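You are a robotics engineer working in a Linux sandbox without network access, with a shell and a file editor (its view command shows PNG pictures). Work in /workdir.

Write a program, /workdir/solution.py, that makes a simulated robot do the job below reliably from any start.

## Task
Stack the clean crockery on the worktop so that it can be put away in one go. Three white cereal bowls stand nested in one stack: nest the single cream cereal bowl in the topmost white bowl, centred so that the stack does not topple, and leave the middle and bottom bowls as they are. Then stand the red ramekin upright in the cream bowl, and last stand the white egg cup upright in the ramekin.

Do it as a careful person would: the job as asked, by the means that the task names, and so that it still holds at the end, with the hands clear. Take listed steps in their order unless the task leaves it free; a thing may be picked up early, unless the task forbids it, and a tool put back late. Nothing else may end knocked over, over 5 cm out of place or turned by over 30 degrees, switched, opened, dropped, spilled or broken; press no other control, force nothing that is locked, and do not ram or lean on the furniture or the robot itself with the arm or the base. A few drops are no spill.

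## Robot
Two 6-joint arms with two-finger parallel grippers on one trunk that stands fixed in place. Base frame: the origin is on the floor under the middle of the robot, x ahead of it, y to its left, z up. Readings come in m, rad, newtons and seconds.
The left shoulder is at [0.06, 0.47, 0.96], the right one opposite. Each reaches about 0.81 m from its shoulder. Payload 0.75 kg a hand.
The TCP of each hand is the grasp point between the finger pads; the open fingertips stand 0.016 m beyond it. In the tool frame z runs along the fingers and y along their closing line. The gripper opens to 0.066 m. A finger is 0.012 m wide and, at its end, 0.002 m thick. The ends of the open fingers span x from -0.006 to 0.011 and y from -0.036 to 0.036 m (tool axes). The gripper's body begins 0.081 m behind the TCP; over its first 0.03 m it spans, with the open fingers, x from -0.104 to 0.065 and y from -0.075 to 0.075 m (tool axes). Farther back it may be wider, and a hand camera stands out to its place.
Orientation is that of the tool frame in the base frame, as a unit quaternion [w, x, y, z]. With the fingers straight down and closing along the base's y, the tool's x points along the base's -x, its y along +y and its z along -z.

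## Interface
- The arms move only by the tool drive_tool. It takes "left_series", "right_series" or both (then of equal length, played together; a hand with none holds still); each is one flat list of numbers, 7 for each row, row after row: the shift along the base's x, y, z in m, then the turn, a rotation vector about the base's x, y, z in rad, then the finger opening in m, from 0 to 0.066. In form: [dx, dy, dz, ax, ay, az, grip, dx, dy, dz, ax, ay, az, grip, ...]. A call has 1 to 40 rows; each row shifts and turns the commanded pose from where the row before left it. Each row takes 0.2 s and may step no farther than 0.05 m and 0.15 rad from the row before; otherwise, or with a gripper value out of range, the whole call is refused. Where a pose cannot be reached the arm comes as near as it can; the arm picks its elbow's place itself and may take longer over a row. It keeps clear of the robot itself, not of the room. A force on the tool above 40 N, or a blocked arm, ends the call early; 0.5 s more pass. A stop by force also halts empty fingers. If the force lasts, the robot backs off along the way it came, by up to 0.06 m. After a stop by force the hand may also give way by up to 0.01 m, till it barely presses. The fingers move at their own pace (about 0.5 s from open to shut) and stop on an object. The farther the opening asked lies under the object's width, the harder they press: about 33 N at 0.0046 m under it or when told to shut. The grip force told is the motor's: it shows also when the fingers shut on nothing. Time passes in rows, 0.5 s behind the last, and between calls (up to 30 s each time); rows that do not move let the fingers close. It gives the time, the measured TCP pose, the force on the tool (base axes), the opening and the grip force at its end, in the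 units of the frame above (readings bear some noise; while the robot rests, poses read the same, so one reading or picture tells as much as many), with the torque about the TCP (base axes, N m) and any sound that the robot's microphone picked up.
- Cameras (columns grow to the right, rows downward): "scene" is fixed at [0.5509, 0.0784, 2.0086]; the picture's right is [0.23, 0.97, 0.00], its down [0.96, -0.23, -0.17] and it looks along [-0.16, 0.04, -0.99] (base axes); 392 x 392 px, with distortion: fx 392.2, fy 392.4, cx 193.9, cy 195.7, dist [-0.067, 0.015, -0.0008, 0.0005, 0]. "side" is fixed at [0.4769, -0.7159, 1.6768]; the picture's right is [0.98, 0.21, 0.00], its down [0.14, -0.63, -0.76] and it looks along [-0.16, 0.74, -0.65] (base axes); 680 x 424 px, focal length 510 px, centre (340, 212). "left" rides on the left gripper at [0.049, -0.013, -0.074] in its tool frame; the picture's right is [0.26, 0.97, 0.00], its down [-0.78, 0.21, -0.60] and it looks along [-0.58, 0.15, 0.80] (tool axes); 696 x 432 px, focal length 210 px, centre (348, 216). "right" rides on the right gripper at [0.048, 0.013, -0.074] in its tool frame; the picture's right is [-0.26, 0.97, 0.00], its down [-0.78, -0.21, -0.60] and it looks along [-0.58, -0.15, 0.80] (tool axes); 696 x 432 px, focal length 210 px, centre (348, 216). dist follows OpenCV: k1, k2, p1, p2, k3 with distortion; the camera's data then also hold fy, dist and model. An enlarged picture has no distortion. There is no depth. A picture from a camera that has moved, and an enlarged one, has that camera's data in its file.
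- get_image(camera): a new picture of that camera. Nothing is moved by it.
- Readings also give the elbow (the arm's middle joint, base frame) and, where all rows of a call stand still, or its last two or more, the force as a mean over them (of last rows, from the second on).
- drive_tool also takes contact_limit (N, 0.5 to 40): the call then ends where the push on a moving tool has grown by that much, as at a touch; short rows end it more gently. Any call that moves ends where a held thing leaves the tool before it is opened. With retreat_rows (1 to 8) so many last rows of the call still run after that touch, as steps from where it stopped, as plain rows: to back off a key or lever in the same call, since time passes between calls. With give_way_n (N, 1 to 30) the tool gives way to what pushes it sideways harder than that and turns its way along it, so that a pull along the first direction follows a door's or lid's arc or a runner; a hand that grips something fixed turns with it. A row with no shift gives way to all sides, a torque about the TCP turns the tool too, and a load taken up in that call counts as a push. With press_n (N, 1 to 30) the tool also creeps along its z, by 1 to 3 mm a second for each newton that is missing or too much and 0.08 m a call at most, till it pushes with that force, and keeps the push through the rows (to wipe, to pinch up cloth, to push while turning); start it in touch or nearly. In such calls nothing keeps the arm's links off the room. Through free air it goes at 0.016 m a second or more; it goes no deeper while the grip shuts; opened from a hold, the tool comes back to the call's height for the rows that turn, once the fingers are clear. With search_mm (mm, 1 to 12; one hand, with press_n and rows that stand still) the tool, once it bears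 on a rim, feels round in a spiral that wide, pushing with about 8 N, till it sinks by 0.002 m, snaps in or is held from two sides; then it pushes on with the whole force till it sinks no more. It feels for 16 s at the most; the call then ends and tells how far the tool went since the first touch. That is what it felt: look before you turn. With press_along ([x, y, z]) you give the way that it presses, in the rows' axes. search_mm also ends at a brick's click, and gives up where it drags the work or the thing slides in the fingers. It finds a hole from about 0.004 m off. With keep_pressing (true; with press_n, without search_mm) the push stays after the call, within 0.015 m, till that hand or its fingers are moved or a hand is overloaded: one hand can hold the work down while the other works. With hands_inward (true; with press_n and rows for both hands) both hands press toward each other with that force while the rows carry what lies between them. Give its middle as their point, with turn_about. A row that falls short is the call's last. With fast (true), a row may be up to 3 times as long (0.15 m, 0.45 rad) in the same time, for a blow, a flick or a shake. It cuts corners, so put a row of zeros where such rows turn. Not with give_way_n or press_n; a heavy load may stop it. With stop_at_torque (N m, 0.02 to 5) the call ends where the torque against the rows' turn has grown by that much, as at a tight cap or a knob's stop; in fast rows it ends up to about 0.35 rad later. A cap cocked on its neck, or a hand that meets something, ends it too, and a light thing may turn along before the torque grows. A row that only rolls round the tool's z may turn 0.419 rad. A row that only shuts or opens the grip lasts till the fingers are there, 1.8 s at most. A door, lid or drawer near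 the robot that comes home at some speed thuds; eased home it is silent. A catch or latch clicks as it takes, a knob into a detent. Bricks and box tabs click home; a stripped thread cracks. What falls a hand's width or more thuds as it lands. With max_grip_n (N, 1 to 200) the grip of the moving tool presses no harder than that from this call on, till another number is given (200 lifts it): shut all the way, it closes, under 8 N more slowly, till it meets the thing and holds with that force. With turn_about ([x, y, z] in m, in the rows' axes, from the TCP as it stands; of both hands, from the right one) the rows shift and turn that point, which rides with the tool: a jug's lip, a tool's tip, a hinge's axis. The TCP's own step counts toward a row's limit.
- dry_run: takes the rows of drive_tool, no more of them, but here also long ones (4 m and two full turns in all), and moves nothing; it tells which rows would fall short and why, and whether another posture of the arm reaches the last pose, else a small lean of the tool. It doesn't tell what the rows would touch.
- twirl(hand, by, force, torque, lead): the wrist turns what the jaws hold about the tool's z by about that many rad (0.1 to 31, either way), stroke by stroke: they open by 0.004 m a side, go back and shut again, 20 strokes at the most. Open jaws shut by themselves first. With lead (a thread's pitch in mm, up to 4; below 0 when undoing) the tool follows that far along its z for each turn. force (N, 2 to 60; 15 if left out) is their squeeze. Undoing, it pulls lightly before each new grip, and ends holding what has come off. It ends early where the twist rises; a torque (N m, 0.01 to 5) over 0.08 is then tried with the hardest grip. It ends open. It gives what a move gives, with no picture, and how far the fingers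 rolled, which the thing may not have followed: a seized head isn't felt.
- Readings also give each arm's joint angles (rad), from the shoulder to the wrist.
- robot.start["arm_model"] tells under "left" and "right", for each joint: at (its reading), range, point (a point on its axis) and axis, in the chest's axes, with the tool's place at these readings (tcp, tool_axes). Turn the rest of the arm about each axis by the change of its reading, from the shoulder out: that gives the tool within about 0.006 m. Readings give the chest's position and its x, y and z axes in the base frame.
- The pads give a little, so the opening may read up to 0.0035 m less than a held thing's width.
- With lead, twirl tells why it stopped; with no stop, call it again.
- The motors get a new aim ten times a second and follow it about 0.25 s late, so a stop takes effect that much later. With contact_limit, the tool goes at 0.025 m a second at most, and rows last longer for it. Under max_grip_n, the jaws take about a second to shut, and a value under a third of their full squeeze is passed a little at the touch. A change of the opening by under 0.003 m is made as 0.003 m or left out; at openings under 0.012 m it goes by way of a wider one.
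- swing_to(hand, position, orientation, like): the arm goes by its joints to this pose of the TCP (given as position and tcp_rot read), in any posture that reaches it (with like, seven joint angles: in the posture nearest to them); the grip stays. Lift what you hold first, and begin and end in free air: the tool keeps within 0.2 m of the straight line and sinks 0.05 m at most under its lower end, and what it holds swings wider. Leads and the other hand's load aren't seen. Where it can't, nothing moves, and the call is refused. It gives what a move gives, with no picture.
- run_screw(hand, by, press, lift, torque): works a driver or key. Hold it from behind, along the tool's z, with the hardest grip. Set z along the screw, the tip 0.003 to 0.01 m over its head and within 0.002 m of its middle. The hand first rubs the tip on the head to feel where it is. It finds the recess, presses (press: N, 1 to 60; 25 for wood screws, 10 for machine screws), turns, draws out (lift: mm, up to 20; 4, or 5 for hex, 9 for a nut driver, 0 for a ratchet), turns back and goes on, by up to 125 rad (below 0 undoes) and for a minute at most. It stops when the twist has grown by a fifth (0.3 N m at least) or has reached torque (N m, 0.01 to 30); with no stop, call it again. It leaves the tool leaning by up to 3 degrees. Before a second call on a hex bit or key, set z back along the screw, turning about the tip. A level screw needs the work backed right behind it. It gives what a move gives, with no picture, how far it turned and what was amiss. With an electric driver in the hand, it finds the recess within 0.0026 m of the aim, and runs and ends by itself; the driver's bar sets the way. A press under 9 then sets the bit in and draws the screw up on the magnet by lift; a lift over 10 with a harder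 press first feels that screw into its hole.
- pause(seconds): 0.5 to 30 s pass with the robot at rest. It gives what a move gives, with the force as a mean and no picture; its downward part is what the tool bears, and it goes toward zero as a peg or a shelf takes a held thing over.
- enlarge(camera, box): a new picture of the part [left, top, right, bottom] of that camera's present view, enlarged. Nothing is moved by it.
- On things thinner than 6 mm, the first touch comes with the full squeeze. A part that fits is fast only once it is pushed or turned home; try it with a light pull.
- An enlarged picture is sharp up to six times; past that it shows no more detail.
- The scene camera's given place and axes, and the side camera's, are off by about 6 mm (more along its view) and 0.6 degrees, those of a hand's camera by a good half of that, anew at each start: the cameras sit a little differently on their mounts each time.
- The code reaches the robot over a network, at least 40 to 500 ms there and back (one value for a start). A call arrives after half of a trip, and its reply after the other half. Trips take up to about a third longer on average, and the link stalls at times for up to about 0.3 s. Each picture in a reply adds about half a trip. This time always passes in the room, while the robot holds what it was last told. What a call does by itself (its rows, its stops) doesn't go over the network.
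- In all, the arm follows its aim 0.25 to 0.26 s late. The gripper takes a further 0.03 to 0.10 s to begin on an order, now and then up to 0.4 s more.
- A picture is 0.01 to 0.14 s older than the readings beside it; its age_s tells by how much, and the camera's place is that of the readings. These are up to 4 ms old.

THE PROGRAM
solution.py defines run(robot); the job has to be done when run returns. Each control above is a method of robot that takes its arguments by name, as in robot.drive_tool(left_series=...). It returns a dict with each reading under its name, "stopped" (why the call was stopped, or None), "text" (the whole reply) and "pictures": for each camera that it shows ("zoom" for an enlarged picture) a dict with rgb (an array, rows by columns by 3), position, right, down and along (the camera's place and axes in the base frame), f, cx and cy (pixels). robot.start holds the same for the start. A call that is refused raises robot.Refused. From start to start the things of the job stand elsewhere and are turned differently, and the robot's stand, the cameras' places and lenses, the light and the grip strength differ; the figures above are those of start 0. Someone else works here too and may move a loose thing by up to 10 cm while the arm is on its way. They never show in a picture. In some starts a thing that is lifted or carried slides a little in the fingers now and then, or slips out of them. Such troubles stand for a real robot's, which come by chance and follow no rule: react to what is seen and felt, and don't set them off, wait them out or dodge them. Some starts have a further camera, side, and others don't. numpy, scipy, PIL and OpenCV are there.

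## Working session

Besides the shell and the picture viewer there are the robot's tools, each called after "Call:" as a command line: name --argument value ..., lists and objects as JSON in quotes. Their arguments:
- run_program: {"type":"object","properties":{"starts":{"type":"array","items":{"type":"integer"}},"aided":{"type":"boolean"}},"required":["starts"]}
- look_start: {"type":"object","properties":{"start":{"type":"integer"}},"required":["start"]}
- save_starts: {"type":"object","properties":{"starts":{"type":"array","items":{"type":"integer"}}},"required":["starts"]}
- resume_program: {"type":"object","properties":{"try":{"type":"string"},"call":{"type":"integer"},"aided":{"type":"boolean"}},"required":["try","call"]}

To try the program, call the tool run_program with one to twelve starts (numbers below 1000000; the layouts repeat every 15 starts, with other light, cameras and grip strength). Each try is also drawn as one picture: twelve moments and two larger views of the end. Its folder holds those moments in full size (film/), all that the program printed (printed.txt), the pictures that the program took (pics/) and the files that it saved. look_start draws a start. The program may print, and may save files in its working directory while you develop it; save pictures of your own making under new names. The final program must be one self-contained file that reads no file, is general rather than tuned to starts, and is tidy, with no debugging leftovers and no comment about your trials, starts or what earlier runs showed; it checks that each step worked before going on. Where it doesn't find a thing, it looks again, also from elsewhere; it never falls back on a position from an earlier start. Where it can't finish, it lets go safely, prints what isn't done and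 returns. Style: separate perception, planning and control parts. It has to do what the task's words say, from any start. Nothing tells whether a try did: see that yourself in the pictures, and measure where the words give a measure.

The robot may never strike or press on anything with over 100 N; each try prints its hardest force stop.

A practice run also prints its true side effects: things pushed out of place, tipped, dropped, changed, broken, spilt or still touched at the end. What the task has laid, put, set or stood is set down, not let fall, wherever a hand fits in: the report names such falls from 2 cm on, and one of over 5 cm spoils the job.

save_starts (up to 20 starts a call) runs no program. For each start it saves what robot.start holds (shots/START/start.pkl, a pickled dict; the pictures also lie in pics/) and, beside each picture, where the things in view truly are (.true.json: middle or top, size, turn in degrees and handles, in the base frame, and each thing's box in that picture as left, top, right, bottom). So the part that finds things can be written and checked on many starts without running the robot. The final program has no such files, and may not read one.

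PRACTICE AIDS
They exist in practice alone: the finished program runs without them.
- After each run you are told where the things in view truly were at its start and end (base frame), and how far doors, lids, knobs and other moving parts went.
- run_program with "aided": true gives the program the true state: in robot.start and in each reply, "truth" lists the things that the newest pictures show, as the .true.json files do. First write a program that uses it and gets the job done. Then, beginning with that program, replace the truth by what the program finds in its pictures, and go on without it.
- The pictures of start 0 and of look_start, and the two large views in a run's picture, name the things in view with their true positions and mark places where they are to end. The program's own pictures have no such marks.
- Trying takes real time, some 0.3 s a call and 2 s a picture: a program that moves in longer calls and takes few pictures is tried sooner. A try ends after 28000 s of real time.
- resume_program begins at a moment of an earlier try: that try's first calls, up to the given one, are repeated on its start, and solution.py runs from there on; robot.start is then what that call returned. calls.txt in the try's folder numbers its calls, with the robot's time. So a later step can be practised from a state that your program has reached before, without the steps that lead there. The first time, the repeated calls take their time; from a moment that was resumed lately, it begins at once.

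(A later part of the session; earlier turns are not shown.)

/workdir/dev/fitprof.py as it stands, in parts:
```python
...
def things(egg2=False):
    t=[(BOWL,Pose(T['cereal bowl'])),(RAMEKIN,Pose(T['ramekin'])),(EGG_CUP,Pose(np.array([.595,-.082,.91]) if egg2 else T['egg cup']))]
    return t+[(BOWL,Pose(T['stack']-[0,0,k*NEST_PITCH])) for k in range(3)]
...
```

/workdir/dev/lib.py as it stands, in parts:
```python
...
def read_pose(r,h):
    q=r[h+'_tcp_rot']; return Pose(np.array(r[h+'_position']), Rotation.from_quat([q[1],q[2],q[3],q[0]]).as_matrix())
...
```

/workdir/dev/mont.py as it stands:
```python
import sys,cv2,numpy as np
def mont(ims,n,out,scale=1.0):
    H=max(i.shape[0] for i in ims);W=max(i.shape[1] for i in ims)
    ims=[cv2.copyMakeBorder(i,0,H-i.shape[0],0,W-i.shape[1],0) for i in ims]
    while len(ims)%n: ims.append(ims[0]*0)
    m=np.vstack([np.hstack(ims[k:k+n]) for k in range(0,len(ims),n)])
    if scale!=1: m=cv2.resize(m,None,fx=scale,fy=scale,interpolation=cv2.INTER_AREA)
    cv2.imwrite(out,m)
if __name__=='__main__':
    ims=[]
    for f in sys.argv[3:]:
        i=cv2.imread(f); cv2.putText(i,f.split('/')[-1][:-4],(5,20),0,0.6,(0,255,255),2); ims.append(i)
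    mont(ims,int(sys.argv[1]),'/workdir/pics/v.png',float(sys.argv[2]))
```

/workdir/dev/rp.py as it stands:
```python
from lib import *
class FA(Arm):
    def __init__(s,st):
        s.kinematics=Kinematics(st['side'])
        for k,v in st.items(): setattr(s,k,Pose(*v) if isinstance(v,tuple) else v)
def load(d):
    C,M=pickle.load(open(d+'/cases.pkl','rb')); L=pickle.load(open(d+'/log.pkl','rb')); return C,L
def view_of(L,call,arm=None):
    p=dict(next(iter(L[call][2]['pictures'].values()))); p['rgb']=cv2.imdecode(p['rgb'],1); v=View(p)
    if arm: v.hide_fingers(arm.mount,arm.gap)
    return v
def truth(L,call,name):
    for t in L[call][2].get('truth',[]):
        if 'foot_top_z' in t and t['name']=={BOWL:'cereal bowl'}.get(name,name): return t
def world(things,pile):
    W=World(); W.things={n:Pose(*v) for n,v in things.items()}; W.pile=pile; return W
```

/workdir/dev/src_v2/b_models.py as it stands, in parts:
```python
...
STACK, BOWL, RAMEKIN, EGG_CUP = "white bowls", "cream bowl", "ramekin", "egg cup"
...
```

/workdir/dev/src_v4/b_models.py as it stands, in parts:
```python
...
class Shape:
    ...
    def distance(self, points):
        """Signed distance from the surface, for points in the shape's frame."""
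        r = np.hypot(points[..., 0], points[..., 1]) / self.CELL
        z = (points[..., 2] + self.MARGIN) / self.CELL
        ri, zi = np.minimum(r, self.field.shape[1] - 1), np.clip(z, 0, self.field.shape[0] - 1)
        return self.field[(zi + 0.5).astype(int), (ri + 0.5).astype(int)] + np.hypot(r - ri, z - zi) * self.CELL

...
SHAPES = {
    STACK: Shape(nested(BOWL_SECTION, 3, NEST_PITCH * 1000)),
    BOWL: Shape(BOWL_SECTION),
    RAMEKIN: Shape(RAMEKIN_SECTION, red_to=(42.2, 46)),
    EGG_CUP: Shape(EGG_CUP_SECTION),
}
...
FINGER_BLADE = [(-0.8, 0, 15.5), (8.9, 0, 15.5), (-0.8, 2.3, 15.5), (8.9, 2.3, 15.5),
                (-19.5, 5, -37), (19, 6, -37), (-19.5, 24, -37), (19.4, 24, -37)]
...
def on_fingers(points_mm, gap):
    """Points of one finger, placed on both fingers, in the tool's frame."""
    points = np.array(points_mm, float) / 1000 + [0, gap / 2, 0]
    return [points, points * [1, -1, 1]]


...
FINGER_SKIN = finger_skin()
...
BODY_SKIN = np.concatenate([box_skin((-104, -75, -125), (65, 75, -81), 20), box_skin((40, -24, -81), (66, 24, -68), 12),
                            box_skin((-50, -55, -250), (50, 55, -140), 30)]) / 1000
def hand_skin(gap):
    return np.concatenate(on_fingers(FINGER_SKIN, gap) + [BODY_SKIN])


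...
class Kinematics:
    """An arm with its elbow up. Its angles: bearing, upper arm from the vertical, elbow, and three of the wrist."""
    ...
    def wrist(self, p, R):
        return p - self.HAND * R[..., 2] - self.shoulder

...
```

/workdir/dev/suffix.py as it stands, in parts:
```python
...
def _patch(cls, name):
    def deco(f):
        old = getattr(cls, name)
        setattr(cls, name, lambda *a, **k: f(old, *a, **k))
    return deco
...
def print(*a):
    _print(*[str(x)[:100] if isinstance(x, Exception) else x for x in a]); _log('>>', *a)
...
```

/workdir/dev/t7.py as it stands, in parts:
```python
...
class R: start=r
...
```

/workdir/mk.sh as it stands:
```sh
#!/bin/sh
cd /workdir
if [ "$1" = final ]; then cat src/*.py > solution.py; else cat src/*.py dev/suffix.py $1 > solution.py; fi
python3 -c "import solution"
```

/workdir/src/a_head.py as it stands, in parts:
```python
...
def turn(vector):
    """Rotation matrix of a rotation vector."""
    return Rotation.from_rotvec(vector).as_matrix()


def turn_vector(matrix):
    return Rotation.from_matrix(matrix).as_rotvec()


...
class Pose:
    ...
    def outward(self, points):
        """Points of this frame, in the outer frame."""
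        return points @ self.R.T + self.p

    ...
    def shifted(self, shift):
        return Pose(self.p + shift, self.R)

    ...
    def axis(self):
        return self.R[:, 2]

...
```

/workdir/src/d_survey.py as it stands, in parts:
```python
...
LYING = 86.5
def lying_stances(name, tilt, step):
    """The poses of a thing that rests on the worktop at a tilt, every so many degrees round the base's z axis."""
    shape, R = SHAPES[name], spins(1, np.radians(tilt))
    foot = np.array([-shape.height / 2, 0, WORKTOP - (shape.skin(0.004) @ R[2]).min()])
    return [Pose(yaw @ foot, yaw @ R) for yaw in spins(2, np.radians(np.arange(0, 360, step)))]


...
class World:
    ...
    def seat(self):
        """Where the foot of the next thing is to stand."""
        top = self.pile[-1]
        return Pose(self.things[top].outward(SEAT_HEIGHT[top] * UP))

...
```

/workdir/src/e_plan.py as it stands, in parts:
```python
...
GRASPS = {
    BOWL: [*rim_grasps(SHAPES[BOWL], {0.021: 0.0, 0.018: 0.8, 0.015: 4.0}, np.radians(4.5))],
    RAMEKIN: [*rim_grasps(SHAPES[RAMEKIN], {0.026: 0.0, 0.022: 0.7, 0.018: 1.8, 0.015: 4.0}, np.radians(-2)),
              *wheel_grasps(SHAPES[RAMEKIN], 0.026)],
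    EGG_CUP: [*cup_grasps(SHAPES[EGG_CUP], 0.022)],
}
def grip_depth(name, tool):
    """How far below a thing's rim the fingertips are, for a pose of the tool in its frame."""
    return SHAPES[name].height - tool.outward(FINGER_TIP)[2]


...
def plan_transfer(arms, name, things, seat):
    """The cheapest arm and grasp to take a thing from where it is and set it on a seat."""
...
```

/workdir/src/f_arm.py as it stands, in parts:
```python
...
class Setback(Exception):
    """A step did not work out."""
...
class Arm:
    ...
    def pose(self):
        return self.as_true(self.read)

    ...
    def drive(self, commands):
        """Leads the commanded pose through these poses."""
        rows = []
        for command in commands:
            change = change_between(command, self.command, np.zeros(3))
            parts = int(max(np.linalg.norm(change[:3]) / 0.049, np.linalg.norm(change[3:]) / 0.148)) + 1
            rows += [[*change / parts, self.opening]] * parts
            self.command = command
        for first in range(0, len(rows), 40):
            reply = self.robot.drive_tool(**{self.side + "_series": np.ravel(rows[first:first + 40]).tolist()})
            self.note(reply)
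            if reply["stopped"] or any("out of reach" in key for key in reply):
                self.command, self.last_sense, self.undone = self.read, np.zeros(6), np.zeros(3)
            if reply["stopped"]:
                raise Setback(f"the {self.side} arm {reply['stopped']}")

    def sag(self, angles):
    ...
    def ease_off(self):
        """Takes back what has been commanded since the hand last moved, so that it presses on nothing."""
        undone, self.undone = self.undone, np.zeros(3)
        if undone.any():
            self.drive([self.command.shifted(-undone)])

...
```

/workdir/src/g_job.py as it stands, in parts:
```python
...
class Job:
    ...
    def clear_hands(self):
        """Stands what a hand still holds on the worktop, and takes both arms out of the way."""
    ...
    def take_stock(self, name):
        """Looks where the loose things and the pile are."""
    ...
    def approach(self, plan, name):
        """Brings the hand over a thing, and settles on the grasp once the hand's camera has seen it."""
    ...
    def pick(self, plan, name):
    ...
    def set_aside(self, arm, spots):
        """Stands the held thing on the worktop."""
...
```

```bash
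cd /workdir && cat > dev/t25.py <<'E'
from rp import *
np.set_printoptions(precision=2,suppress=True,linewidth=200)
C,M=pickle.load(open('/workdir/runs/'+sys.argv[1]+'/cases.pkl','rb'))
w=np.array(eval(sys.argv[2]))/1e3; k=int(np.argmin([np.linalg.norm(m[8]-w) for m in M]))
for side,held,a,b,r,s0,s1,cmd,want,miss in M[k:k+int(sys.argv[3])]:
    K=Kinematics(side); print('want',(want*1e3).round(1),'miss',(miss*1e3).round(1),'span %.3f'%np.linalg.norm(K.wrist(K.pose(r).p,K.pose(r).R)),'dq',np.degrees(b-a)[[0,1,2,4]],'got',np.degrees(r-a)[[0,1,2,4]],'cmd-r',np.degrees(cmd-r)[[0,1,2,4]],s1[[0,1,2,4]].astype(int))
E
python3 dev/t25.py 015_start12 "[-55,134.1,135.6]" 10; echo; python3 dev/t25.py 015_start12 "[-62.7,132.2,133.6]" 5
cat > dev/t26.py <<'E'
from rp import *
import os
for d in sorted(sum((glob.glob('/workdir/runs/'+p+'_*') for p in sys.argv[1:]),[])):
    if not os.path.exists(d+'/log.pkl'): continue
    L=pickle.load(open(d+'/log.pkl','rb')); T={}
    for n,k,r in L:
        for t in r.get('truth',[]) if r.get('pictures') else []:
            if 'foot_top_z' in t and t['name'] in ('cereal bowl','ramekin','egg cup') and t['centre'][2]>1.005: T[t['name']]=t
            if t['name']=='cereal bowl' and 'top' in t: S=np.array(t['top'][:2])
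    print(d.split('/')[-1],' '.join(f"{n[:3]} {np.linalg.norm(np.array(t['centre'][:2])-S)*1e3:.0f}mm/{t['tilt']}°" for n,t in T.items()),end=' | ')
E
python3 dev/t26.py 007 008 009 013 014 015
```

```text
want [-55.  134.1 135.6] miss [-11.3 -11.6 -10.9] span 0.574 dq [  6.56  17.79 -52.93  33.78] got [  4.56  13.79 -43.59  31.21] cmd-r [  2.    12.57 -21.43   9.98] [ 1  1 -1  1]
want [11.3 11.6 10.9] miss [-5.1 -4.6 -3. ] span 0.579 dq [ 2.01  4.   -9.34  2.56] got [ 2.04  0.73 -3.12 -0.8 ] cmd-r [  1.97  15.81 -27.61  13.35] [ 1  1 -1  1]
want [  7.1   9.3 -41.8] miss [1.7 6.2 2.2] span 0.574 dq [ 1.19  1.9   4.43 -4.5 ] got [ 1.72  2.67  2.89 -4.92] cmd-r [  1.35  15.04 -25.64  13.53] [ 1  1  1 -1]
want [ -1.6  -5.3 -22.7] miss [3.9 5.7 8.4] span 0.569 dq [-0.36 -1.64  6.92 -4.04] got [-0.48  0.1   2.6  -2.07] cmd-r [  1.27  11.76 -21.5   11.54] [-1 -1  1 -1]
want [-3.6 -5.2 -4. ] miss [ 2.1  4.1 -4.1] span 0.567 dq [ 0.09 -1.45  3.03 -1.07] got [ 0.05  0.06  1.29 -0.37] cmd-r [  1.45  10.43 -20.07  10.89] [ 1 -1  1 -1]
want [ -1.9  -3.4 -11.8] miss [ 2.   3.4 -2.6] span 0.561 dq [ 0.04 -1.79  5.23 -3.75] got [-0.02 -0.05  2.75 -2.12] cmd-r [  1.46   8.74 -17.64   9.22] [ 1 -1  1 -1]
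want [-1.9 -2.6 -4.7] miss [2.  2.8 2.6] span 0.556 dq [ 0.21 -1.66  3.71 -2.86] got [ 0.2  -1.05  2.28 -2.43] cmd-r [  1.45   8.28 -16.48   8.83] [ 1 -1  1 -1]
want [-3.2 -0.7 39.9] miss [-1.5 -3.5 -7.2] span 0.570 dq [  0.28   1.52 -10.27   8.6 ] got [ 0.41  0.03 -6.47  6.46] cmd-r [  1.3   13.08 -23.24  12.41] [ 1  1 -1  1]
want [ 0.  0. 45.] miss [ -2.2  -3.3 -20.4] span 0.577 dq [ -0.03   1.85 -11.59   7.23] got [-0.03 -0.39 -4.    3.2 ] cmd-r [  1.27  15.35 -30.8   16.29] [ 1  1 -1  1]
want [ 2.2  3.3 20.4] miss [-4.5 -6.9 -4.1] span 0.579 dq [ 0.    2.24 -7.59  4.03] got [-0.06 -1.01 -1.35  1.11] cmd-r [  1.33  15.87 -31.48  16.42] [ 1  1 -1  1]

want [-62.7 132.2 133.6] miss [-12.2 -10.8 -11.6] span 0.572 dq [  8.42  16.35 -50.56  32.09] got [  6.94  11.62 -40.14  28.26] cmd-r [  1.65  13.37 -22.64  11.44] [ 1  1 -1  1]
want [12.2 10.8 11.6] miss [-6.6 -7.  -6.2] span 0.575 dq [  1.48   4.72 -10.42   3.84] got [ 1.69  0.27 -1.67 -0.91] cmd-r [  1.44  17.78 -31.35  16.18] [ 1  1 -1  1]
want [6.6 7.  6.2] miss [-4.6 -6.6 -6.2] span 0.577 dq [-0.21  4.45 -8.74  4.74] got [-0.22  0.74 -1.26  0.81] cmd-r [  1.3   18.17 -32.17  16.78] [-1  1 -1  1]
want [ -41.  -121.7 -108.7] miss [12.8 13.1 32.8] span 0.421 dq [ -4.52 -23.56  53.03 -29.45] got [ -5.25 -22.83  46.23 -25.24] cmd-r [ 2.01  7.85 -8.19  3.81] [-1  1  1 -1]
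want [-12.8 -13.1 -32.8] miss [-1.3  1.5  0.2] span 0.396 dq [ 0.73 -0.73  6.8  -4.21] got [ 0.8  -0.4   6.3  -3.52] cmd-r [ 2.1   5.96 -7.66  3.12] [ 1 -1  1 -1]
007_start0 cer 1mm/0° ram 1mm/0° egg 5mm/0° | 007_start1 cer 0mm/0° ram 1mm/1° egg 2mm/1° | 007_start11 cer 1mm/0° ram 1mm/0° egg 1mm/0° | 007_start13 cer 2mm/0° ram 2mm/1° egg 4mm/1° | 007_start3 cer 2mm/0° ram 2mm/0° egg 6mm/0° | 007_start7 cer 1mm/0° ram 1mm/1° egg 2mm/1° | 008_start17 cer 1mm/0° ram 1mm/2° egg 4mm/2° | 008_start19 cer 1mm/0° ram 1mm/1° egg 0mm/1° | 008_start20 cer 2mm/0° | 008_start21 cer 3mm/0° ram 3mm/0° egg 1mm/0° | 008_start23 cer 3mm/0° ram 4mm/2° egg 4mm/2° | 008_start24 cer 2mm/0° ram 3mm/1° egg 3mm/1° | 008_start25 cer 1mm/0° ram 2mm/1° egg 1mm/1° | 008_start27 cer 2mm/0° ram 3mm/2° egg 4mm/2° | 008_start29 cer 6mm/4° | 008_start30 cer 1mm/0° ram 1mm/0° egg 6mm/0° | 008_start31 cer 1mm/0° ram 2mm/2° egg 3mm/2° | 008_start34 cer 2mm/0° ram 1mm/1° egg 4mm/1° | 009_start20 cer 3mm/0° ram 3mm/1° egg 5mm/1° | 009_start26 cer 1mm/0° ram 1mm/0° egg 3mm/0° | 009_start28 cer 1mm/0° ram 2mm/1° egg 1mm/1° | 009_start29 cer 3mm/0° ram 3mm/1° egg 3mm/1° | 009_start6 cer 0mm/0° ram 0mm/0° egg 0mm/0° | 009_start9 cer 2mm/0° ram 1mm/1° egg 2mm/1° | 013_start40 cer 1mm/0° ram 1mm/0° egg 3mm/0° | 013_start41 cer 3mm/0° ram 2mm/1° egg 3mm/1° | 013_start43 cer 1mm/0° ram 1mm/0° egg 1mm/0° | 013_start44 cer 1mm/0° ram 1mm/1° egg 2mm/1° | 013_start48 cer 1mm/0° ram 1mm/1° egg 2mm/1° | 013_start53 cer 1mm/0° ram 1mm/0° egg 1mm/0° | 014_start10 cer 1mm/0° ram 1mm/1° egg 2mm/1° | 014_start12 cer 1mm/0° ram 2mm/1° | 014_start4 cer 2mm/0° ram 2mm/0° egg 5mm/0° | 015_start12 cer 3mm/0° ram 6mm/6° | 015_start2 cer 2mm/0° ram 2mm/1° | 015_start5 cer 1mm/0° ram 1mm/1° | 
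```

```bash
cd /workdir && cat > dev/t27.py <<'E'
from rp import *
d='/workdir/runs/'+sys.argv[1]; L=pickle.load(open(d+'/log.pkl','rb'))
cmd={h:read_pose(L[0][2],h) for h in ('left','right')}; last={h:np.zeros(3) for h in cmd}; keys=set()
for i,(n,k,r) in enumerate(L):
    if n!='drive_tool': continue
    h='left' if 'left_series' in k else 'right'
    for row in np.reshape(k[h+'_series'],(-1,7)): cmd[h]=Pose(cmd[h].p+row[:3],turn(row[3:6])@cmd[h].R)
    rd=read_pose(r,h); e=(cmd[h].p-rd.p)*1e3
    new=set(r)-keys; keys|=set(r)
    if r['stopped'] or any('out of reach' in x for x in r): cmd[h]=rd; print(i,h,'RESET',r['stopped'])
    if h==sys.argv[2] and (np.linalg.norm(e-last[h])>float(sys.argv[3]) or (new and i>5)): print(i,h,'cmd-read',e,np.degrees(turn_vector(cmd[h].R@rd.R.T)),'at',rd.p*1e3,new if i>5 else '')
    last[h]=e
E
python3 dev/t27.py 015_start12 right 14 | head -40
```

```text
11 right cmd-read [ 1.2  0.2 -3.2] [-0.6  0.1  0.3] at [ 286.9 -218.4  947.7] {'left_mean force', 'right_mean force'}
13 right cmd-read [ 2.8  2.  14.5] [ 1.4 -1.8 -0.2] at [ 286.5 -218.9  982.9] set()
15 right RESET None
15 right cmd-read [11.9  0.8  4.6] [0. 0. 0.] at [ 410.4 -206.8 1040.1] {'right hand out of reach, approached as far as the arm can'}
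16 right RESET None
17 right RESET None
18 right RESET None
19 right RESET None
20 right RESET None
20 right cmd-read [  5.1   1.7 -12.9] [0. 0. 0.] at [ 417.6 -206.8 1014.2] set()
26 right cmd-read [14.  -3.  12.7] [-6.4  0.1  3.3] at [ 312.5 -183.2  989.2] set()
32 right cmd-read [16.2 -2.7 -3.3] [-8.3  1.4  1.4] at [ 300.7 -212.5  948.1] set()
34 right cmd-read [16.8 -1.4 12.8] [-6.6  0.   1.5] at [ 298.1 -211.4  986.7] set()
35 right cmd-read [17.  -3.3 -1.8] [2.6 8.1 1. ] at [ 274.  -551.8 1180.8] set()
39 right cmd-read [16.2 -3.3 13.7] [-0.3  6.5  2.6] at [ 351.1 -263.1 1031.8] set()
41 right cmd-read [16.8 -3.9 -3.1] [-2.   8.6  2.1] at [ 351.9 -262.5  989.6] set()
46 right cmd-read [15.  -3.2 -3. ] [-1.7  8.2  2.5] at [ 355.2 -258.2  949.6] set()
56 right cmd-read [14.7 -3.8 16.8] [9.2 1.5 0.2] at [ 406.2 -252.6  969.5] set()
61 right cmd-read [13.7 -3.9 18.1] [8.4 1.6 0.5] at [ 426.3 -284.7 1037.9] set()
62 right RESET None
62 right cmd-read [-123.9 -237.9   48. ] [0. 0. 0.] at [ 423.1 -291.5 1125.6] set()
63 right RESET None
63 right cmd-read [-112.2 -206.3   36. ] [0. 0. 0.] at [ 409.6 -315.1 1127.5] set()
64 right cmd-read [ 1.2  1.2 -0.6] [-0.2  0.2 -0.1] at [ 398.1 -335.6 1131.1] set()
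68 right cmd-read [6.7 1.6 4.3] [ 0.1 -0.9 -1.6] at [ 497.3 -152.4 1028.1] set()
72 right cmd-read [7.4 1.1 5.1] [ 0.2 -0.7 -2. ] at [ 547.4 -181.6 1007. ] set()
74 right cmd-read [  8.3   1.9 -12.1] [-0.7  0.7 -1.7] at [ 548.1 -180.6  966.5] set()
75 right cmd-read [7.3 1.6 6.5] [ 0.1 -0.9 -1.9] at [ 547.7 -181.7  965.3] set()
84 right cmd-read [ 7.5  3.3 -9.5] [ 1.   2.3 -0.3] at [ 535.  -238.9 1001.5] set()
85 right cmd-read [6.7 2.8 7.1] [ 1.7 -0.1 -0.2] at [ 540.7 -236.   989.7] set()
86 right cmd-read [  7.    5.  -11.1] [ 0.9  1.6 -0.1] at [ 538.  -236.6  962. ] set()
88 right cmd-read [ 8.8  3.9 13.2] [ 0.8 -1.   0.2] at [ 547.7 -273.4  974.5] set()
90 right cmd-read [ 1.3  5.3 -8.3] [-1.4  0.8 -1.5] at [ 302.8 -555.6 1195.3] set()
138 right cmd-read [9.5 4.  9.8] [ 0.6 -2.9 -2.1] at [ 359.2 -169.3  987.3] set()
140 right cmd-read [ 9.   5.1 -4.6] [-0.2 -0.3 -1.7] at [ 407.2 -139.2  998.2] set()
147 right cmd-read [ 2.4 -3.6 12.8] [ 1.6 -2.4 -1.8] at [ 336.3  -26.1 1091.8] set()
149 right cmd-read [  6.3   3.8 -10.7] [-0.7 -0.8 -1.3] at [ 307.5 -135.8 1015.8] set()
156 right cmd-read [7.7 4.9 5.5] [ 0.8 -2.3 -2.2] at [ 293.  -148.1  988.6] set()
157 right cmd-read [  6.8  -0.4 -10.7] [-0.8  1.1 -2.2] at [ 296.8 -575.8 1190.3] set()
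170 right cmd-read [7.5 5.3 8. ] [ 1.2 -2.5 -1.9] at [ 295.7 -143.4  988.5] set()
```

```bash
cd /workdir && cat > dev/t28.py <<'E'
from rp import *
import os
shown=0
for d in sorted(sum((glob.glob('/workdir/runs/'+p+'_*') for p in sys.argv[1:]),[])):
    if not os.path.exists(d+'/log.pkl'): continue
    L=pickle.load(open(d+'/log.pkl','rb')); o=[i for i,(n,k,r) in enumerate(L) if n=='drive_tool' and any('out of reach' in x for x in r)]
    if o:
        print(d.split('/')[-1],o)
        if shown<2 and len(o)<5: shown+=1; print('   ',[x[:400] for x in L[o[0]][2]['text'].split('\n') if 'reach' in x])
E
python3 dev/t28.py 007 008 009 013 014 015
```

```text
015_start12 [15, 16, 17, 18, 19, 20, 62, 63]
015_start2 [21, 22]
    ['right hand out of reach, approached as far as the arm can: row 5 (row 5: joint 5 at its end (1 is at the shoulder); short by 0.04 m and 0.017 rad)']
015_start5 [14, 15, 16, 17, 40, 41, 42, 43, 44, 47, 75, 76]
```

```bash
cd /workdir && python3 - <<'E'
def sub(f,a,b):
    s=open(f).read(); assert s.count(a)==1,(f,a,s.count(a)); open(f,'w').write(s.replace(a,b))
sub('src/f_arm.py','''            if reply["stopped"] or any("out of reach" in key for key in reply):
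                self.command, self.last_sense, self.undone = self.read, np.zeros(6), np.zeros(3)
            if reply["stopped"]:
                raise Setback(f"the {self.side} arm {reply['stopped']}")
''','''            trouble = reply["stopped"] or next((key for key in reply if "out of reach" in key), None)
            if trouble:
                self.command, self.last_sense, self.undone = self.read, np.zeros(6), np.zeros(3)
            if reply["stopped"] or (trouble and first + 40 < len(rows)):
                raise Setback(f"{self.side} arm: {trouble}")
''')
sub('src/f_arm.py','''        if undone.any():
''','''        if np.linalg.norm(undone) > 0.005:
''')
E
cat > dev/hook2.py <<'E'


def _lay(job, name, yaw):
    w = job.world; job.clear_hands(); job.take_stock(name)
    seats = [st.shifted(np.r_[w.things[name].p[:2] + [0.03, 0], 0]) for st in lying_stances(name, LYING, 45)]
    plans = sorted((plan_transfer(job.arms[1:], name, w.things, s) for s in seats), key=lambda p: p.cost)
    plans = [p for p in plans if p.cost < plans[0].cost + 6]
    plan = plans[int(abs(w.things[STACK].p[0]) * 1e5) % len(plans)]
    print('lay', name, 'yaw %.0f' % np.degrees(np.arctan2(plan.seat.axis[1], plan.seat.axis[0])))
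    job.pick(job.approach(plan, name), name); job.set_aside(plan.arm, [plan.seat])
_TOPPLE = [RAMEKIN]
@_patch(Job, 'advance')
def _(old, s):
    while _TOPPLE:
        _lay(s, _TOPPLE[0], 0); _TOPPLE.pop(0)
    return old(s)
E
./mk.sh dev/hook2.py
```

```text
(no output)
```

Call:
run_program --starts '[12,2,5]' --aided true

```text
start 12: the program ran to its end; ended at 686 s after 305 calls; force stops 6, the hardest at 48 N; side effects: ramekin tipped; picture: runs/016_start12/film.png
truly, at the start (base frame, m): cereal bowl middle [0.41, 0.232, 0.944], turned 54.0 degrees; cereal bowl top [0.39, -0.015, 0.967], turned -90.0 degrees; ramekin middle [0.326, -0.232, 0.933], turned 171.0 degrees; bowl top [0.41, 0.232, 0.918], turned 54.0 degrees; egg cup middle [0.549, -0.18, 0.941], turned 103.0 degrees; ramekin top [0.326, -0.232, 0.918], turned 171.0 degrees; right hotplate lid middle [0.567, 0.725, 0.904], turned to -0.0 degrees (shut 0.0, open 88.0)
truly, at the end (base frame, m): 
truly, parts that move: right hotplate lid turns from 0 (shut) to 88 (open) degrees: -0 at the start, -0 to -0 on the way, -0 at the end; right unit top drawer slides from 0 (shut) to 420 (open) mm: 0 at the start, 0 to 0 on the way, 0 at the end; salt mill head turns from 0 (shut) to 360 (open) degrees: 0 at the start, 0 to 0 on the way, 0 at the end
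kin right cost 2.8 depth 26 skew -40 RELAY
t84 slid [ 0.1 -0.2 -3.9] [9.  9.4 5.4] depth 28.7
t90 slid [ 3.   0.9 -0.6] [-10.9   5.   -7.5] depth 30.5
Setback: the ramekin can't be set down as it is held
lay ramekin yaw -45
t125 PICK ramekin right cost 2.9 depth 26 skew -40 RELAY
Setback: the ramekin is no longer before the fingers
lay ramekin yaw -45
t150 PICK ramekin right cost 2.9 depth 26 skew -40 RELAY
Setback: the ramekin is no longer before the fingers
lay ramekin yaw -45
t193 PICK ramekin right cost 3.0 depth 26 skew -40 RELAY
Setback: the ramekin is no longer before the fingers
lay ramekin yaw -135
t228 PICK ramekin right cost 3.2 depth 26 skew -40 RELAY
Setback: the fingers don't get to the ramekin
lay ramekin yaw -135
t289 PICK ramekin right cost 3.4 depth 26 skew -40 RELAY
Setback: the ramekin is no longer before the fingers
lay ramekin yaw 135
t336 PICK ramekin right cost 3.0 depth 26 skew -40 RELAY
Setback: the right hand is held up
lay ramekin yaw -135
t372 PICK ramekin right cost 3.3 depth 26 skew -40 RELAY
Setback: the ramekin is no longer before the fingers
lay ramekin yaw 135
t425 PICK ramekin right cost 3.2 depth 26 skew -40 RELAY
Setback: the ramekin doesn't sit in the hand as it should
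lay ramekin yaw 135
t497 PICK ramekin right cost 2.9 depth 26 skew -40 RELAY
Setback: right arm: stopped in row 7 (right hand): the force on the tool passed its limit at 44 N (the readin
lay ramekin yaw -135
t531 PICK ramekin right cost 2.8 depth 26 skew -40 RELAY
Setback: right arm: stopped in row 7 (right hand): the force on the tool passed its limit at 44 N (the readin
lay ramekin yaw 180
t564 PICK ramekin right cost 2.8 depth 26 skew -40 RELAY
Setback: right arm: stopped in row 6 (right hand): the force on the tool passed its limit at 41 N (the readin
lay ramekin yaw -135
t595 PICK ramekin right cost 2.9 depth 26 skew -40 RELAY
Setback: right arm: stopped in row 7 (right hand): the force on the tool passed its limit at 48 N (the readin
lay ramekin yaw 180
t629 PICK ramekin right cost 2.9 depth 26 skew -40 RELAY
Setback: right arm: stopped in row 7 (right hand): the force on the tool passed its limit at 44 N (the readin
lay ramekin yaw -135
t663 PICK ramekin right cost 3.0 depth 26 skew -40 RELAY
Setback: right arm: stopped in row 8 (right hand): the force on the tool passed its limit at 40 N (the readin
Not done: the cream bowl is not on the pile; the ramekin is not on the pile; the egg cup is not on the pile.
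end t686 calls 306 pictures 84 cpu 138

start 2: the program ran to its end; ended at 496 s after 231 calls; force stops 0; side effects: none; picture: runs/016_start2/film.png
truly, at the start (base frame, m): cereal bowl middle [0.469, 0.066, 0.944], turned -102.0 degrees; cereal bowl top [0.44, -0.19, 0.967], turned -90.0 degrees; ramekin middle [0.478, -0.34, 0.933], turned 101.0 degrees; bowl top [0.469, 0.066, 0.918], turned -102.0 degrees; egg cup middle [0.622, -0.258, 0.941], turned 96.0 degrees; ramekin top [0.478, -0.34, 0.918], turned 101.0 degrees; cereal bowl middle [0.44, -0.19, 0.993], turned -90.0 degrees; cereal bowl middle [0.44, -0.19, 0.969], turned -90.0 degrees; cereal bowl middle [0.44, -0.19, 0.944], turned -90.0 degrees; right hotplate lid middle [0.617, 0.575, 0.904], turned to -0.0 degrees (shut 0.0, open 88.0)
truly, at the end (base frame, m): cereal bowl middle [0.439, -0.191, 1.018], turned -102.0 degrees; cereal bowl top [0.44, -0.19, 0.967], turned -90.0 degrees; ramekin middle [0.439, -0.19, 1.022], turned -7.0 degrees; bowl top [0.439, -0.191, 0.992], turned -102.0 degrees; egg cup middle [0.439, -0.186, 1.038], turned 146.0 degrees; ramekin top [0.439, -0.19, 1.007], turned -7.0 degrees; cereal bowl middle [0.44, -0.19, 0.993], turned -90.0 degrees; right hotplate lid middle [0.617, 0.575, 0.904], turned to -0.0 degrees (shut 0.0, open 88.0); cereal bowl middle [0.44, -0.19, 0.969], turned -90.0 degrees; cereal bowl middle [0.44, -0.19, 0.944], turned -90.0 degrees
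truly, parts that move: right hotplate lid turns from 0 (shut) to 88 (open) degrees: -0 at the start, -0 to -0 on the way, -0 at the end; right unit top drawer slides from 0 (shut) to 420 (open) mm: 0 at the start, 0 to 0 on the way, 0 at the end; right unit middle drawer slides from 0 (shut) to 420 (open) mm: 0 at the start, 0 to 0 on the way, 0 at the end; salt mill head turns from 0 (shut) to 360 (open) degrees: 0 at the start, 0 to 0 on the way, 0 at the end
lay ramekin yaw -135
t29 PICK ramekin right cost 3.1 depth 26 skew -40 RELAY
Setback: the right hand is held up
lay ramekin yaw -135
t67 PICK ramekin right cost 3.1 depth 26 skew -40 RELAY
t95 slid [-2.8  0.2 -1. ] [-7.1  4.7 -3.6] depth 26.0
t98 slid [ 1.2 -0.2  0. ] [5.2 5.2 3.6] depth 26.5
t142 PICK cream bowl right cost 4.0 depth 18 skew -20
t162 slid [-2.7  0.9  6.1] [-0.8 -0.3 -0.9] depth 10.9
Setback: the cream bowl has slid down the fingers
t203 PICK cream bowl right cost 2.1 depth 18 skew -0
t214 slid [-0.2  4.   0.8] [-0.4  0.1 -0.3] depth 15.9
t290 PICK ramekin right cost 3.1 depth 26 skew -40 RELAY
t299 slid [-3.2 -0.7  4. ] [-1.8  7.9 -1.5] depth 18.9
t318 slid [ 5.6 -0.6 -6. ] [5.2 8.3 4.1] depth 26.2
t365 PICK ramekin right cost 4.0 depth 22 skew 10
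t440 PICK egg cup right cost 1.8 depth 19 skew -40
t465 slid [ 2.9 -0.  -3.6] [ 0.7 -0.6  0.5] depth 23.2
Done: all is stacked.
end t496 calls 232 pictures 81 cpu 101

start 5: the program ran to its end; ended at 472 s after 228 calls; force stops 0; side effects: none; picture: runs/016_start5/film.png
truly, at the start (base frame, m): cereal bowl middle [0.472, 0.166, 0.944], turned 4.0 degrees; cereal bowl top [0.423, -0.03, 0.967], turned -90.0 degrees; ramekin middle [0.349, -0.268, 0.933], turned 63.0 degrees; bowl top [0.472, 0.166, 0.918], turned 4.0 degrees; egg cup middle [0.606, -0.161, 0.941], turned 97.0 degrees; ramekin top [0.349, -0.268, 0.918], turned 63.0 degrees; right hotplate lid middle [0.567, 0.625, 0.904], turned to -0.0 degrees (shut 0.0, open 88.0)
truly, at the end (base frame, m): cereal bowl middle [0.422, -0.027, 1.018], turned -35.0 degrees; cereal bowl top [0.423, -0.03, 0.967], turned -90.0 degrees; ramekin middle [0.422, -0.027, 1.022], turned 41.0 degrees; bowl top [0.422, -0.027, 0.992], turned -35.0 degrees; egg cup middle [0.423, -0.025, 1.038], turned 118.0 degrees; ramekin top [0.423, -0.027, 1.007], turned 41.0 degrees; right hotplate lid middle [0.567, 0.625, 0.904], turned to -0.0 degrees (shut 0.0, open 88.0)
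truly, parts that move: right hotplate lid turns from 0 (shut) to 88 (open) degrees: -0 at the start, -0 to -0 on the way, -0 at the end; right unit top drawer slides from 0 (shut) to 420 (open) mm: 0 at the start, 0 to 0 on the way, 0 at the end; salt mill head turns from 0 (shut) to 360 (open) degrees: 0 at the start, 0 to 0 on the way, 0 at the end
lay ramekin yaw -45
t20 PICK ramekin right cost 2.8 depth 26 skew -40 RELAY
Setback: the ramekin is no longer before the fingers
lay ramekin yaw -45
t57 PICK ramekin right cost 3.0 depth 26 skew -40 RELAY
Setback: the ramekin is no longer before the fingers
lay ramekin yaw -45
t94 PICK ramekin right cost 2.8 depth 26 skew -40 RELAY
Setback: the ramekin is no longer before the fingers
lay ramekin yaw -45
t139 PICK ramekin right cost 2.9 depth 26 skew -40 RELAY
Setback: the fingers don't get to the ramekin
lay ramekin yaw -45
t190 PICK ramekin right cost 2.8 depth 26 skew -40 RELAY
Setback: the ramekin is no longer before the fingers
lay ramekin yaw -45
t237 PICK ramekin right cost 2.9 depth 26 skew -40 RELAY
t247 slid [-6.8 -0.2  5.2] [7.1 8.2 4.1] depth 19.1
t252 slid [ 3.5  1.3 -4.2] [-9.4  3.1 -8.1] depth 24.4
t292 PICK cream bowl left cost 2.1 depth 18 skew -10
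t366 PICK ramekin right cost 5.8 depth 18 skew 20
t419 PICK egg cup right cost 2.1 depth 19 skew -40
Done: all is stacked.
end t472 calls 229 pictures 78 cpu 105
```

```bash
cd /workdir && awk '/t20 PICK/,/t94 PICK/' runs/016_start5/dev.txt | sed 's/fits [0-9]* //; s/gap .* F/F/' | cut -c1-185 | head -32; grep "locate False" runs/016_start5/dev.txt | cut -c1-60
```

```text
>> t20 PICK ramekin right cost 2.8 depth 26 skew -40 RELAY
   #6 t23 r rows 6 want [ 22.4 -11.2 -34.6] miss [-0.6  0.7 -0.3]  [ 313.  -271.   989.1] F [0. 3. 7.]  
P3 locate True ramek 0.95/208 offset [-21.9  12.  -11. ] change [-0.3 -0.2 -0.8] twist [5.5 0.6 0.9] 
   #8 t26 r rows 10 want [  3.5   0.3 -38.6] miss [ 1.4 -0.5  4. ]  [ 317.2 -271.4  954.3] F [ 1.  5. 13.]  
   #9 t27 r rows 3 want [-1.4  0.5 -4. ] miss [ 2.6 -0.8  3.3]  [ 318.4 -271.7  953.6] F [ 3.  6. 18.]  
   #10 t28 r rows 3 want [-2.6  0.8 -3.3] miss [ 2.6 -0.9  3.3]  [ 318.4 -271.8  953.6] F [ 0. -1. 21.]  
   #11 t29 r rows 3 want [-2.6  0.9 -3.3] miss [ 1.7 -0.1  3. ]  [ 317.5 -271.   953.3] F [ 0. -5. 23.]  
   #12 t30 r rows 3 want [-1.7  0.1 -3. ] miss [-3.3  1.  -3.7]  [ 312.5 -269.9  946.6] F [-1. -8. 17.]  
P4 locate False ramek 0.31/289 offset [-21.9  12.  -11. ] change [0. 0. 0.] twist [5.5 0.6 0.9] TRUE [ 342. -262.  944.] tilt 17
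>> Setback: the ramekin is no longer before the fingers
   #14 t34 r rows 10 want [-1.1 -0.8 40. ] miss [ -2.5   1.7 -10.5]  [ 308.3 -269.   975.9] F [ 4.  5. -5.]  
   #15 t36 r rows 6 want [ 2.5 -1.7 10.5] miss [-0.1  1.2  0.3]  [ 310.7 -269.5  986.7] F [ 5.  6. -6.]  
   #16 t42 r rows 27 want [ -24.2 -270.6  182.7] miss [-1.3 -1.8 -1.2]  [ 285.2 -541.9 1168.2] F [11. -2. 11.]  
P5 survey missing [] {'cream': [462.0, 183.0, 0], 'ramek': [326.0, -239.0, 0], 'egg c': [595.0, -146.0, 0]} ['TRUE [472. 166. 944.] tilt 0', 'TRUE [ 339. -256.  933.] tilt 0', 'TRUE [ 6
>> lay ramekin yaw -45
   #18 t53 r rows 29 want [  29.5  261.8 -133. ] miss [-1.3 -0.4 -0. ]  [ 313.4 -280.5 1035.2] F [2. 1. 6.]  
P6 locate True ramek 0.98/147 offset [-19.2  12.7 -13.3] change [ 2.7  0.7 -2.2] twist [5.1 1.2 0.9] 
   #20 t57 r rows 11 want [48.2 70.1  2.4] miss [-0.3  0.  -0.2]  [ 360.7 -210.8 1037.3] F [-1.  3.  7.]  
P7 locate True ramek 1.00/128 offset [-20.   13.9 -13.1] change [-0.8  1.2  0.1] twist [5.3 1.8 0.8] 
>> t57 PICK ramekin right cost 3.0 depth 26 skew -40 RELAY
   #22 t59 r rows 7 want [  1.7  -0.7 -44.5] miss [1.1 0.9 0.4]  [ 362.9 -211.1  992.7] F [0. 4. 6.]  
P8 locate True ramek 0.99/190 offset [-20.9  13.5 -12.4] change [-0.9 -0.3  0.8] twist [5.3 2.4 0.8] 
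   #24 t62 r rows 10 want [ -0.5  -2.  -40.9] miss [2.4 0.4 3.8]  [ 364.1 -213.   955.4] F [ 4.  8. 14.]  
   #25 t63 r rows 3 want [-2.4 -0.4 -3.8] miss [2.4 0.6 3.7]  [ 364.1 -212.8  955.3] F [ 7. 11. 19.]  
   #26 t64 r rows 3 want [-2.4 -0.6 -3.7] miss [ 2.1 -0.1  3.5]  [ 363.8 -213.5  955.1] F [ 4.  5. 19.]  
   #27 t66 r rows 3 want [-2.1  0.1 -3.5] miss [1.5 0.2 3.3]  [ 363.2 -213.2  954.9] F [ 7.  6. 23.]  
   #28 t67 r rows 3 want [-1.5 -0.2 -3.3] miss [-3.8  0.6 -3.5]  [ 357.9 -212.8  948.1] F [ 2.  2. 18.]  
P9 locate False ramek 0.39/192 offset [-20.9  13.5 -12.4] change [0. 0. 0.] twist [5.3 2.4 0.8] TRUE [ 333. -250.  943.] tilt 16
>> Setback: the ramekin is no longer before the fingers
   #30 t70 r rows 10 want [ 1.5  1.3 39.9] miss [ -3.1  -0.5 -13. ]  [ 355.8 -212.   974.6] F [ -1.  -3. -10.]  
   #31 t72 r rows 6 want [ 3.1  0.5 13. ] miss [-1.2 -0.7 -1.3]  [ 357.7 -212.2  986.3] F [ 0. -2. -9.]  
   #32 t79 r rows 32 want [ -71.2 -327.9  183.1] miss [-0.  -4.2  0.3]  [ 286.5 -544.3 1169.7] F [10. -2. 10.]  
P4 locate False ramek 0.31/289 fits 5 offset [-21.9  12.  -1
P9 locate False ramek 0.39/192 fits 5 offset [-20.9  13.5 -1
P13 locate False ramek 0.33/292 fits 5 offset [-21.5  13.6 -
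P24 locate False ramek 0.31/294 fits 5 offset [-20.7  12.5  
```

```bash
cd /workdir && python3 dev/mont.py 2 1 runs/016_start5/f003_loc.jpg runs/016_start5/f004_loc.jpg
```

```text
(no output)
```

View /workdir/pics/v.png

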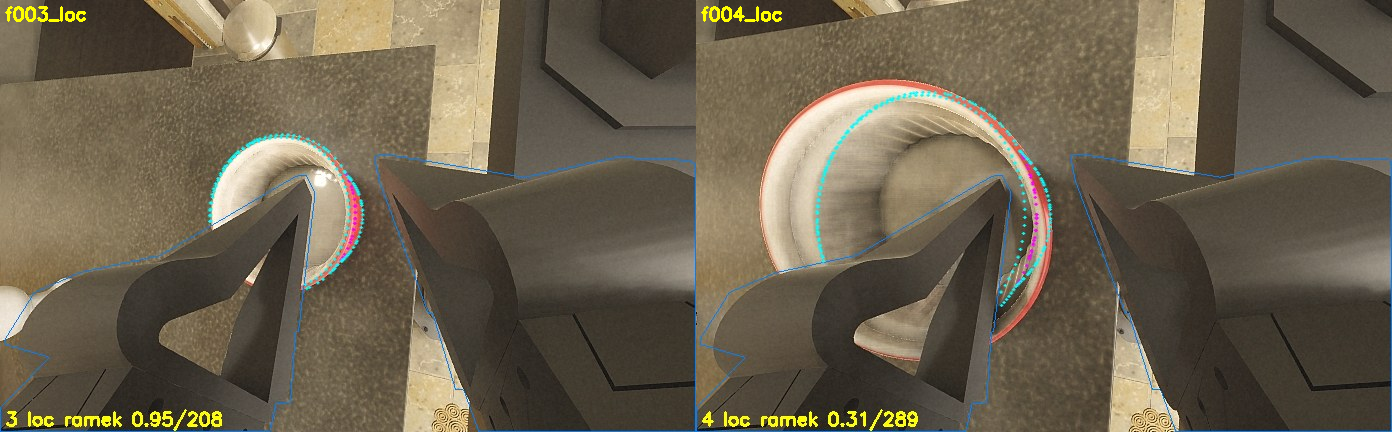

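```bash
cd /workdir && cat > dev/t29.py <<'E'
from lib import *
def dense(gap):
    tip, root = np.array(FINGER_BLADE[:4], float), np.array(FINGER_BLADE[4:], float)
    w=np.array([[(1-a)*(1-b),a*(1-b),(1-a)*b,a*b] for a in np.linspace(0,1,15) for b in np.linspace(0,1,5)])
    return np.concatenate(on_fingers(np.concatenate([w@(tip+s*(root-tip)) for s in np.linspace(0,1,50)]+[FINGER_SKIN]),gap)+[BODY_SKIN])
for n in (BOWL,RAMEKIN):
    T={}
    for g in GRASPS[n]:
        if g.opening>0.06: print('wheel',SHAPES[n].distance(g.tool.outward(dense(g.opening))).min()*1e3); continue
        if g.tool.R[0,1]<0: continue
        sk=round(np.degrees(np.arcsin(-g.tool.R[:,0]@g.way))); d=round(grip_depth(n,g.tool)*1e3)
        T.setdefault((d,g.opening),{})[sk]=(SHAPES[n].distance(g.tool.outward(dense(g.opening))).min()*1e3,SHAPES[n].distance(g.tool.outward(hand_skin(g.opening))).min()*1e3)
    for k,v in T.items(): print(n[:5],k,' '.join(f'{s}:{c[0]:.1f}/{c[1]:.1f}' for s,c in sorted(v.items())))
print(' '.join('%.1f'%(SHAPES[EGG_CUP].distance(g.tool.outward(dense(g.opening))).min()*1e3) for g in GRASPS[EGG_CUP]))
E
python3 dev/t29.py
```

```text
cream (21, 0.034) -50:2.1/2.1 -40:7.6/7.8 -30:11.6/11.9 -20:13.9/13.9 -10:14.5/14.5 0:14.7/14.9 10:14.5/14.5 20:14.6/14.6 30:14.5/14.6 40:12.5/12.8 50:4.7/4.7
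cream (21, 0.018) -50:-1.0/-1.0 -40:1.8/1.8 -30:4.7/4.9 -20:6.5/6.7 -10:6.7/6.7 0:6.7/6.7 10:6.7/6.7 20:6.5/6.7 30:6.7/6.7 40:5.6/6.0 50:2.5/2.7
cream (18, 0.034) -50:2.7/2.7 -40:8.9/9.2 -30:12.5/12.5 -20:14.3/14.4 -10:14.6/14.6 0:14.7/14.8 10:14.6/14.6 20:14.7/14.7 30:14.6/14.8 40:13.2/13.5 50:7.6/7.6
cream (18, 0.018) -50:-1.1/-1.1 -40:2.8/2.8 -30:5.4/5.7 -20:6.7/6.7 -10:6.8/6.8 0:6.7/6.7 10:6.8/6.8 20:6.7/6.7 30:6.7/6.7 40:6.3/6.3 50:3.8/3.8
cream (15, 0.034) -50:4.5/4.7 -40:10.3/10.3 -30:13.2/13.6 -20:14.6/14.9 -10:14.9/14.9 0:14.9/14.9 10:14.9/14.9 20:14.9/14.9 30:14.7/14.9 40:13.9/14.2 50:10.6/10.8
cream (15, 0.018) -50:0.0/0.0 -40:3.9/3.9 -30:5.9/6.3 -20:6.8/6.9 -10:6.8/6.9 0:7.0/7.2 10:6.8/6.9 20:6.8/6.9 30:6.8/6.8 40:6.5/6.5 50:4.6/4.6
wheel 10.0
wheel 10.0
ramek (26, 0.034) -50:-2.5/-2.4 -40:-2.5/-2.0 -30:1.8/2.1 -20:6.7/7.2 -10:10.6/10.8 0:12.9/13.2 10:12.5/12.5 20:11.5/11.5 30:7.6/7.6 40:2.1/2.1 50:-2.5/-2.5
ramek (26, 0.018) -50:-2.4/-2.0 -40:-2.5/-2.0 -30:-1.7/-1.5 -20:1.8/1.8 -10:4.5/4.5 0:6.0/6.0 10:6.5/6.5 20:5.0/5.2 30:2.2/2.9 40:-1.1/-1.1 50:-2.5/-2.0
ramek (22, 0.034) -50:-2.5/-1.0 -40:-1.5/-1.3 -30:3.9/4.0 -20:8.5/8.5 -10:11.5/12.0 0:13.2/13.2 10:14.0/14.0 20:12.2/12.3 30:9.2/9.2 40:4.2/4.6 50:-1.5/-1.0
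ramek (22, 0.018) -50:-2.5/-2.0 -40:-2.4/-2.0 -30:-0.2/0.5 -20:2.9/3.2 -10:4.9/5.0 0:6.0/6.0 10:6.5/6.5 20:5.6/5.6 30:3.6/3.8 40:0.5/0.5 50:-2.5/-1.5
ramek (18, 0.034) -50:-2.5/-2.0 -40:1.1/1.4 -30:6.0/6.1 -20:10.0/10.1 -10:12.3/12.5 0:13.5/13.8 10:14.0/14.0 20:13.0/13.1 30:10.5/10.6 40:6.4/6.5 50:1.1/1.1
ramek (18, 0.018) -50:-2.5/-1.5 -40:-2.0/-1.5 -30:1.4/1.6 -20:4.0/4.0 -10:5.4/5.5 0:6.0/6.2 10:6.0/6.0 20:5.9/5.9 30:4.5/4.7 40:1.8/1.8 50:-1.6/-1.6
ramek (15, 0.034) -50:-2.2/-2.2 -40:2.9/2.9 -30:7.6/7.8 -20:11.2/11.2 -10:12.9/13.0 0:13.6/13.8 10:14.0/14.0 20:13.2/13.2 30:11.4/11.5 40:8.1/8.3 50:3.2/3.2
ramek (15, 0.018) -50:-2.5/-2.0 -40:-0.5/-0.5 -30:2.5/2.7 -20:4.6/4.6 -10:5.5/5.5 0:6.0/6.1 10:6.0/6.0 20:6.0/6.0 30:5.1/5.4 40:2.9/2.9 50:-0.5/0.0
9.0 9.0 9.0 9.0 9.0 9.0 9.0 9.0 9.1 9.3 9.5 9.5 9.5 9.5 9.5 9.6 9.6 9.6 9.6 9.5 9.5 9.5 9.5 9.5 9.5 9.5 9.3 9.1 9.0 9.0 9.0 9.0 9.0 9.0 9.0 9.0 9.0
```

```bash
cd /workdir && cat >> dev/t29.py <<'E'
print('closed')
for n,gap in ((BOWL,0.003),(RAMEKIN,0.0045)):
    T={}
    for g in GRASPS[n]:
        if g.opening!=0.034 or g.tool.R[0,1]<0: continue
        sk=round(np.degrees(np.arcsin(-g.tool.R[:,0]@g.way))); d=round(grip_depth(n,g.tool)*1e3)
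        # smallest gap at which the fingers don't cut into the thing, allowing a sideways shift
        gs=next((x for x in np.arange(0.001,0.04,0.0005) if max(SHAPES[n].distance(g.tool.outward(dense(x)[:-len(BODY_SKIN)]+[0,s,0])).min() for s in np.arange(-0.006,0.0061,0.001))>-0.0003),np.nan)
        T.setdefault(d,{})[sk]=gs*1e3
    for k,v in T.items(): print(n[:5],k,' '.join(f'{s}:{c:.1f}' for s,c in sorted(v.items())))
E
python3 dev/t29.py | sed -n '/closed/,$p'; cat dev/t7.py
```

```text
closed
cream 21 -50:16.0 -40:9.0 -30:5.5 -20:3.5 -10:3.5 0:3.5 10:3.5 20:3.5 30:4.0 40:5.0 50:6.5
cream 18 -50:13.0 -40:7.0 -30:5.0 -20:3.5 -10:3.5 0:3.5 10:3.5 20:3.5 30:3.5 40:4.0 50:6.0
cream 15 -50:11.0 -40:6.0 -30:4.0 -20:3.5 -10:3.5 0:3.5 10:3.5 20:3.5 30:3.5 40:4.0 50:5.0
ramek 26 -50:nan -40:nan -30:14.0 -20:8.5 -10:6.0 0:5.0 10:4.5 20:5.5 30:8.0 40:14.0 50:nan
ramek 22 -50:nan -40:31.0 -30:11.5 -20:8.0 -10:6.5 0:5.0 10:5.0 20:5.5 30:6.0 40:10.0 50:29.0
ramek 18 -50:nan -40:17.0 -30:9.0 -20:6.5 -10:6.0 0:5.0 10:5.0 20:5.5 30:6.5 40:9.0 50:15.0
ramek 15 -50:nan -40:12.5 -30:8.5 -20:6.5 -10:5.5 0:5.0 10:5.0 20:5.5 30:6.0 40:7.0 50:12.5
from lib import *
np.set_printoptions(precision=2)
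r=pickle.load(open('/workdir/shots/0/start.pkl','rb'))
class R: start=r
arms=[Arm(R,'left'),Arm(R,'right')]
for i in map(int,sys.argv[1:]) if len(sys.argv)>1 else range(15):
    T=truth_poses(json.load(open(f'/workdir/shots/{i}/pics/000_scene.true.json'))['things'])
    v=View(pickle.load(open(f'/workdir/shots/{i}/start.pkl','rb'))['pictures']['scene'])
    W=World(); W.survey(v,ORDER); S=dict(W.things); W.things=T
    for n in (BOWL,RAMEKIN,EGG_CUP):
      for k in range(3):
        t0=time.time(); seat=W.seat(); spots=free_spots(v,n,S,W.area) if k==0 else []
        spots=[Pose(np.r_[(x.p+T[STACK].p-S[STACK].p)[:2],WORKTOP]) for x in spots]
        P=plan_step(arms,n,T,seat,spots)
        if P.arm:
            g=P.grasp; K=P.arm.kinematics; a=g.at(T[n]); arm=P.arm; arm.grip=g.loaded(g.tool).inverse(); arm.grasp=g; r0=arm.read; arm.read=a.shifted(.04*UP); arm.held=n; arm.gap=0.004 if n!=EGG_CUP else 0.045
            e=plan_placing(arm,[P.seat],W.others(n)); t1=time.time(); rise=plan_rise(arm,e,W.others(n),W.area); t1=time.time()-t1; arm.read=r0; b=e@arm.grip.inverse()
            tip=g.tool.outward(FINGER_TIP)
            room=clearance(b.outward(hand_skin(g.release)),W.others(n)); rp=clearance(a.outward(hand_skin(g.opening)),W.others(n))
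            sign=np.sign(g.tool.R[:2,1]@tip[:2])
            print(i,n[:5],P.arm.side[0],'cost %.1f d%.0f skew %+.0f/%+.0f open %.0f at %+4.0f'%(P.cost,(SHAPES[n].height-tip[2])*1e3,np.degrees(np.arcsin(-g.tool.R[:,0]@g.way)),sign,g.opening*1e3,np.degrees(np.arctan2(tip[1],tip[0]))),'span %.3f %.3f'%tuple(np.linalg.norm(K.wrist(x.p,x.R)) for x in(a,b)),'room %.0f %.0f'%(rp.min()*1e3,room.min()*1e3),len(spots),'%.0fs'%(time.time()-t0),(f'rise {(rise.p-T[n].p)[:2]}' if rise else 'NO RISE') if P.seat is seat else f'RELAY {T[n].p[:2]}->{P.seat.p[:2]}',flush=True)
            T[n]=P.seat
            if P.seat is seat: break
        else: print(i,n,'none',len(spots)); T[n]=seat; break
      W.pile.append(n)
```

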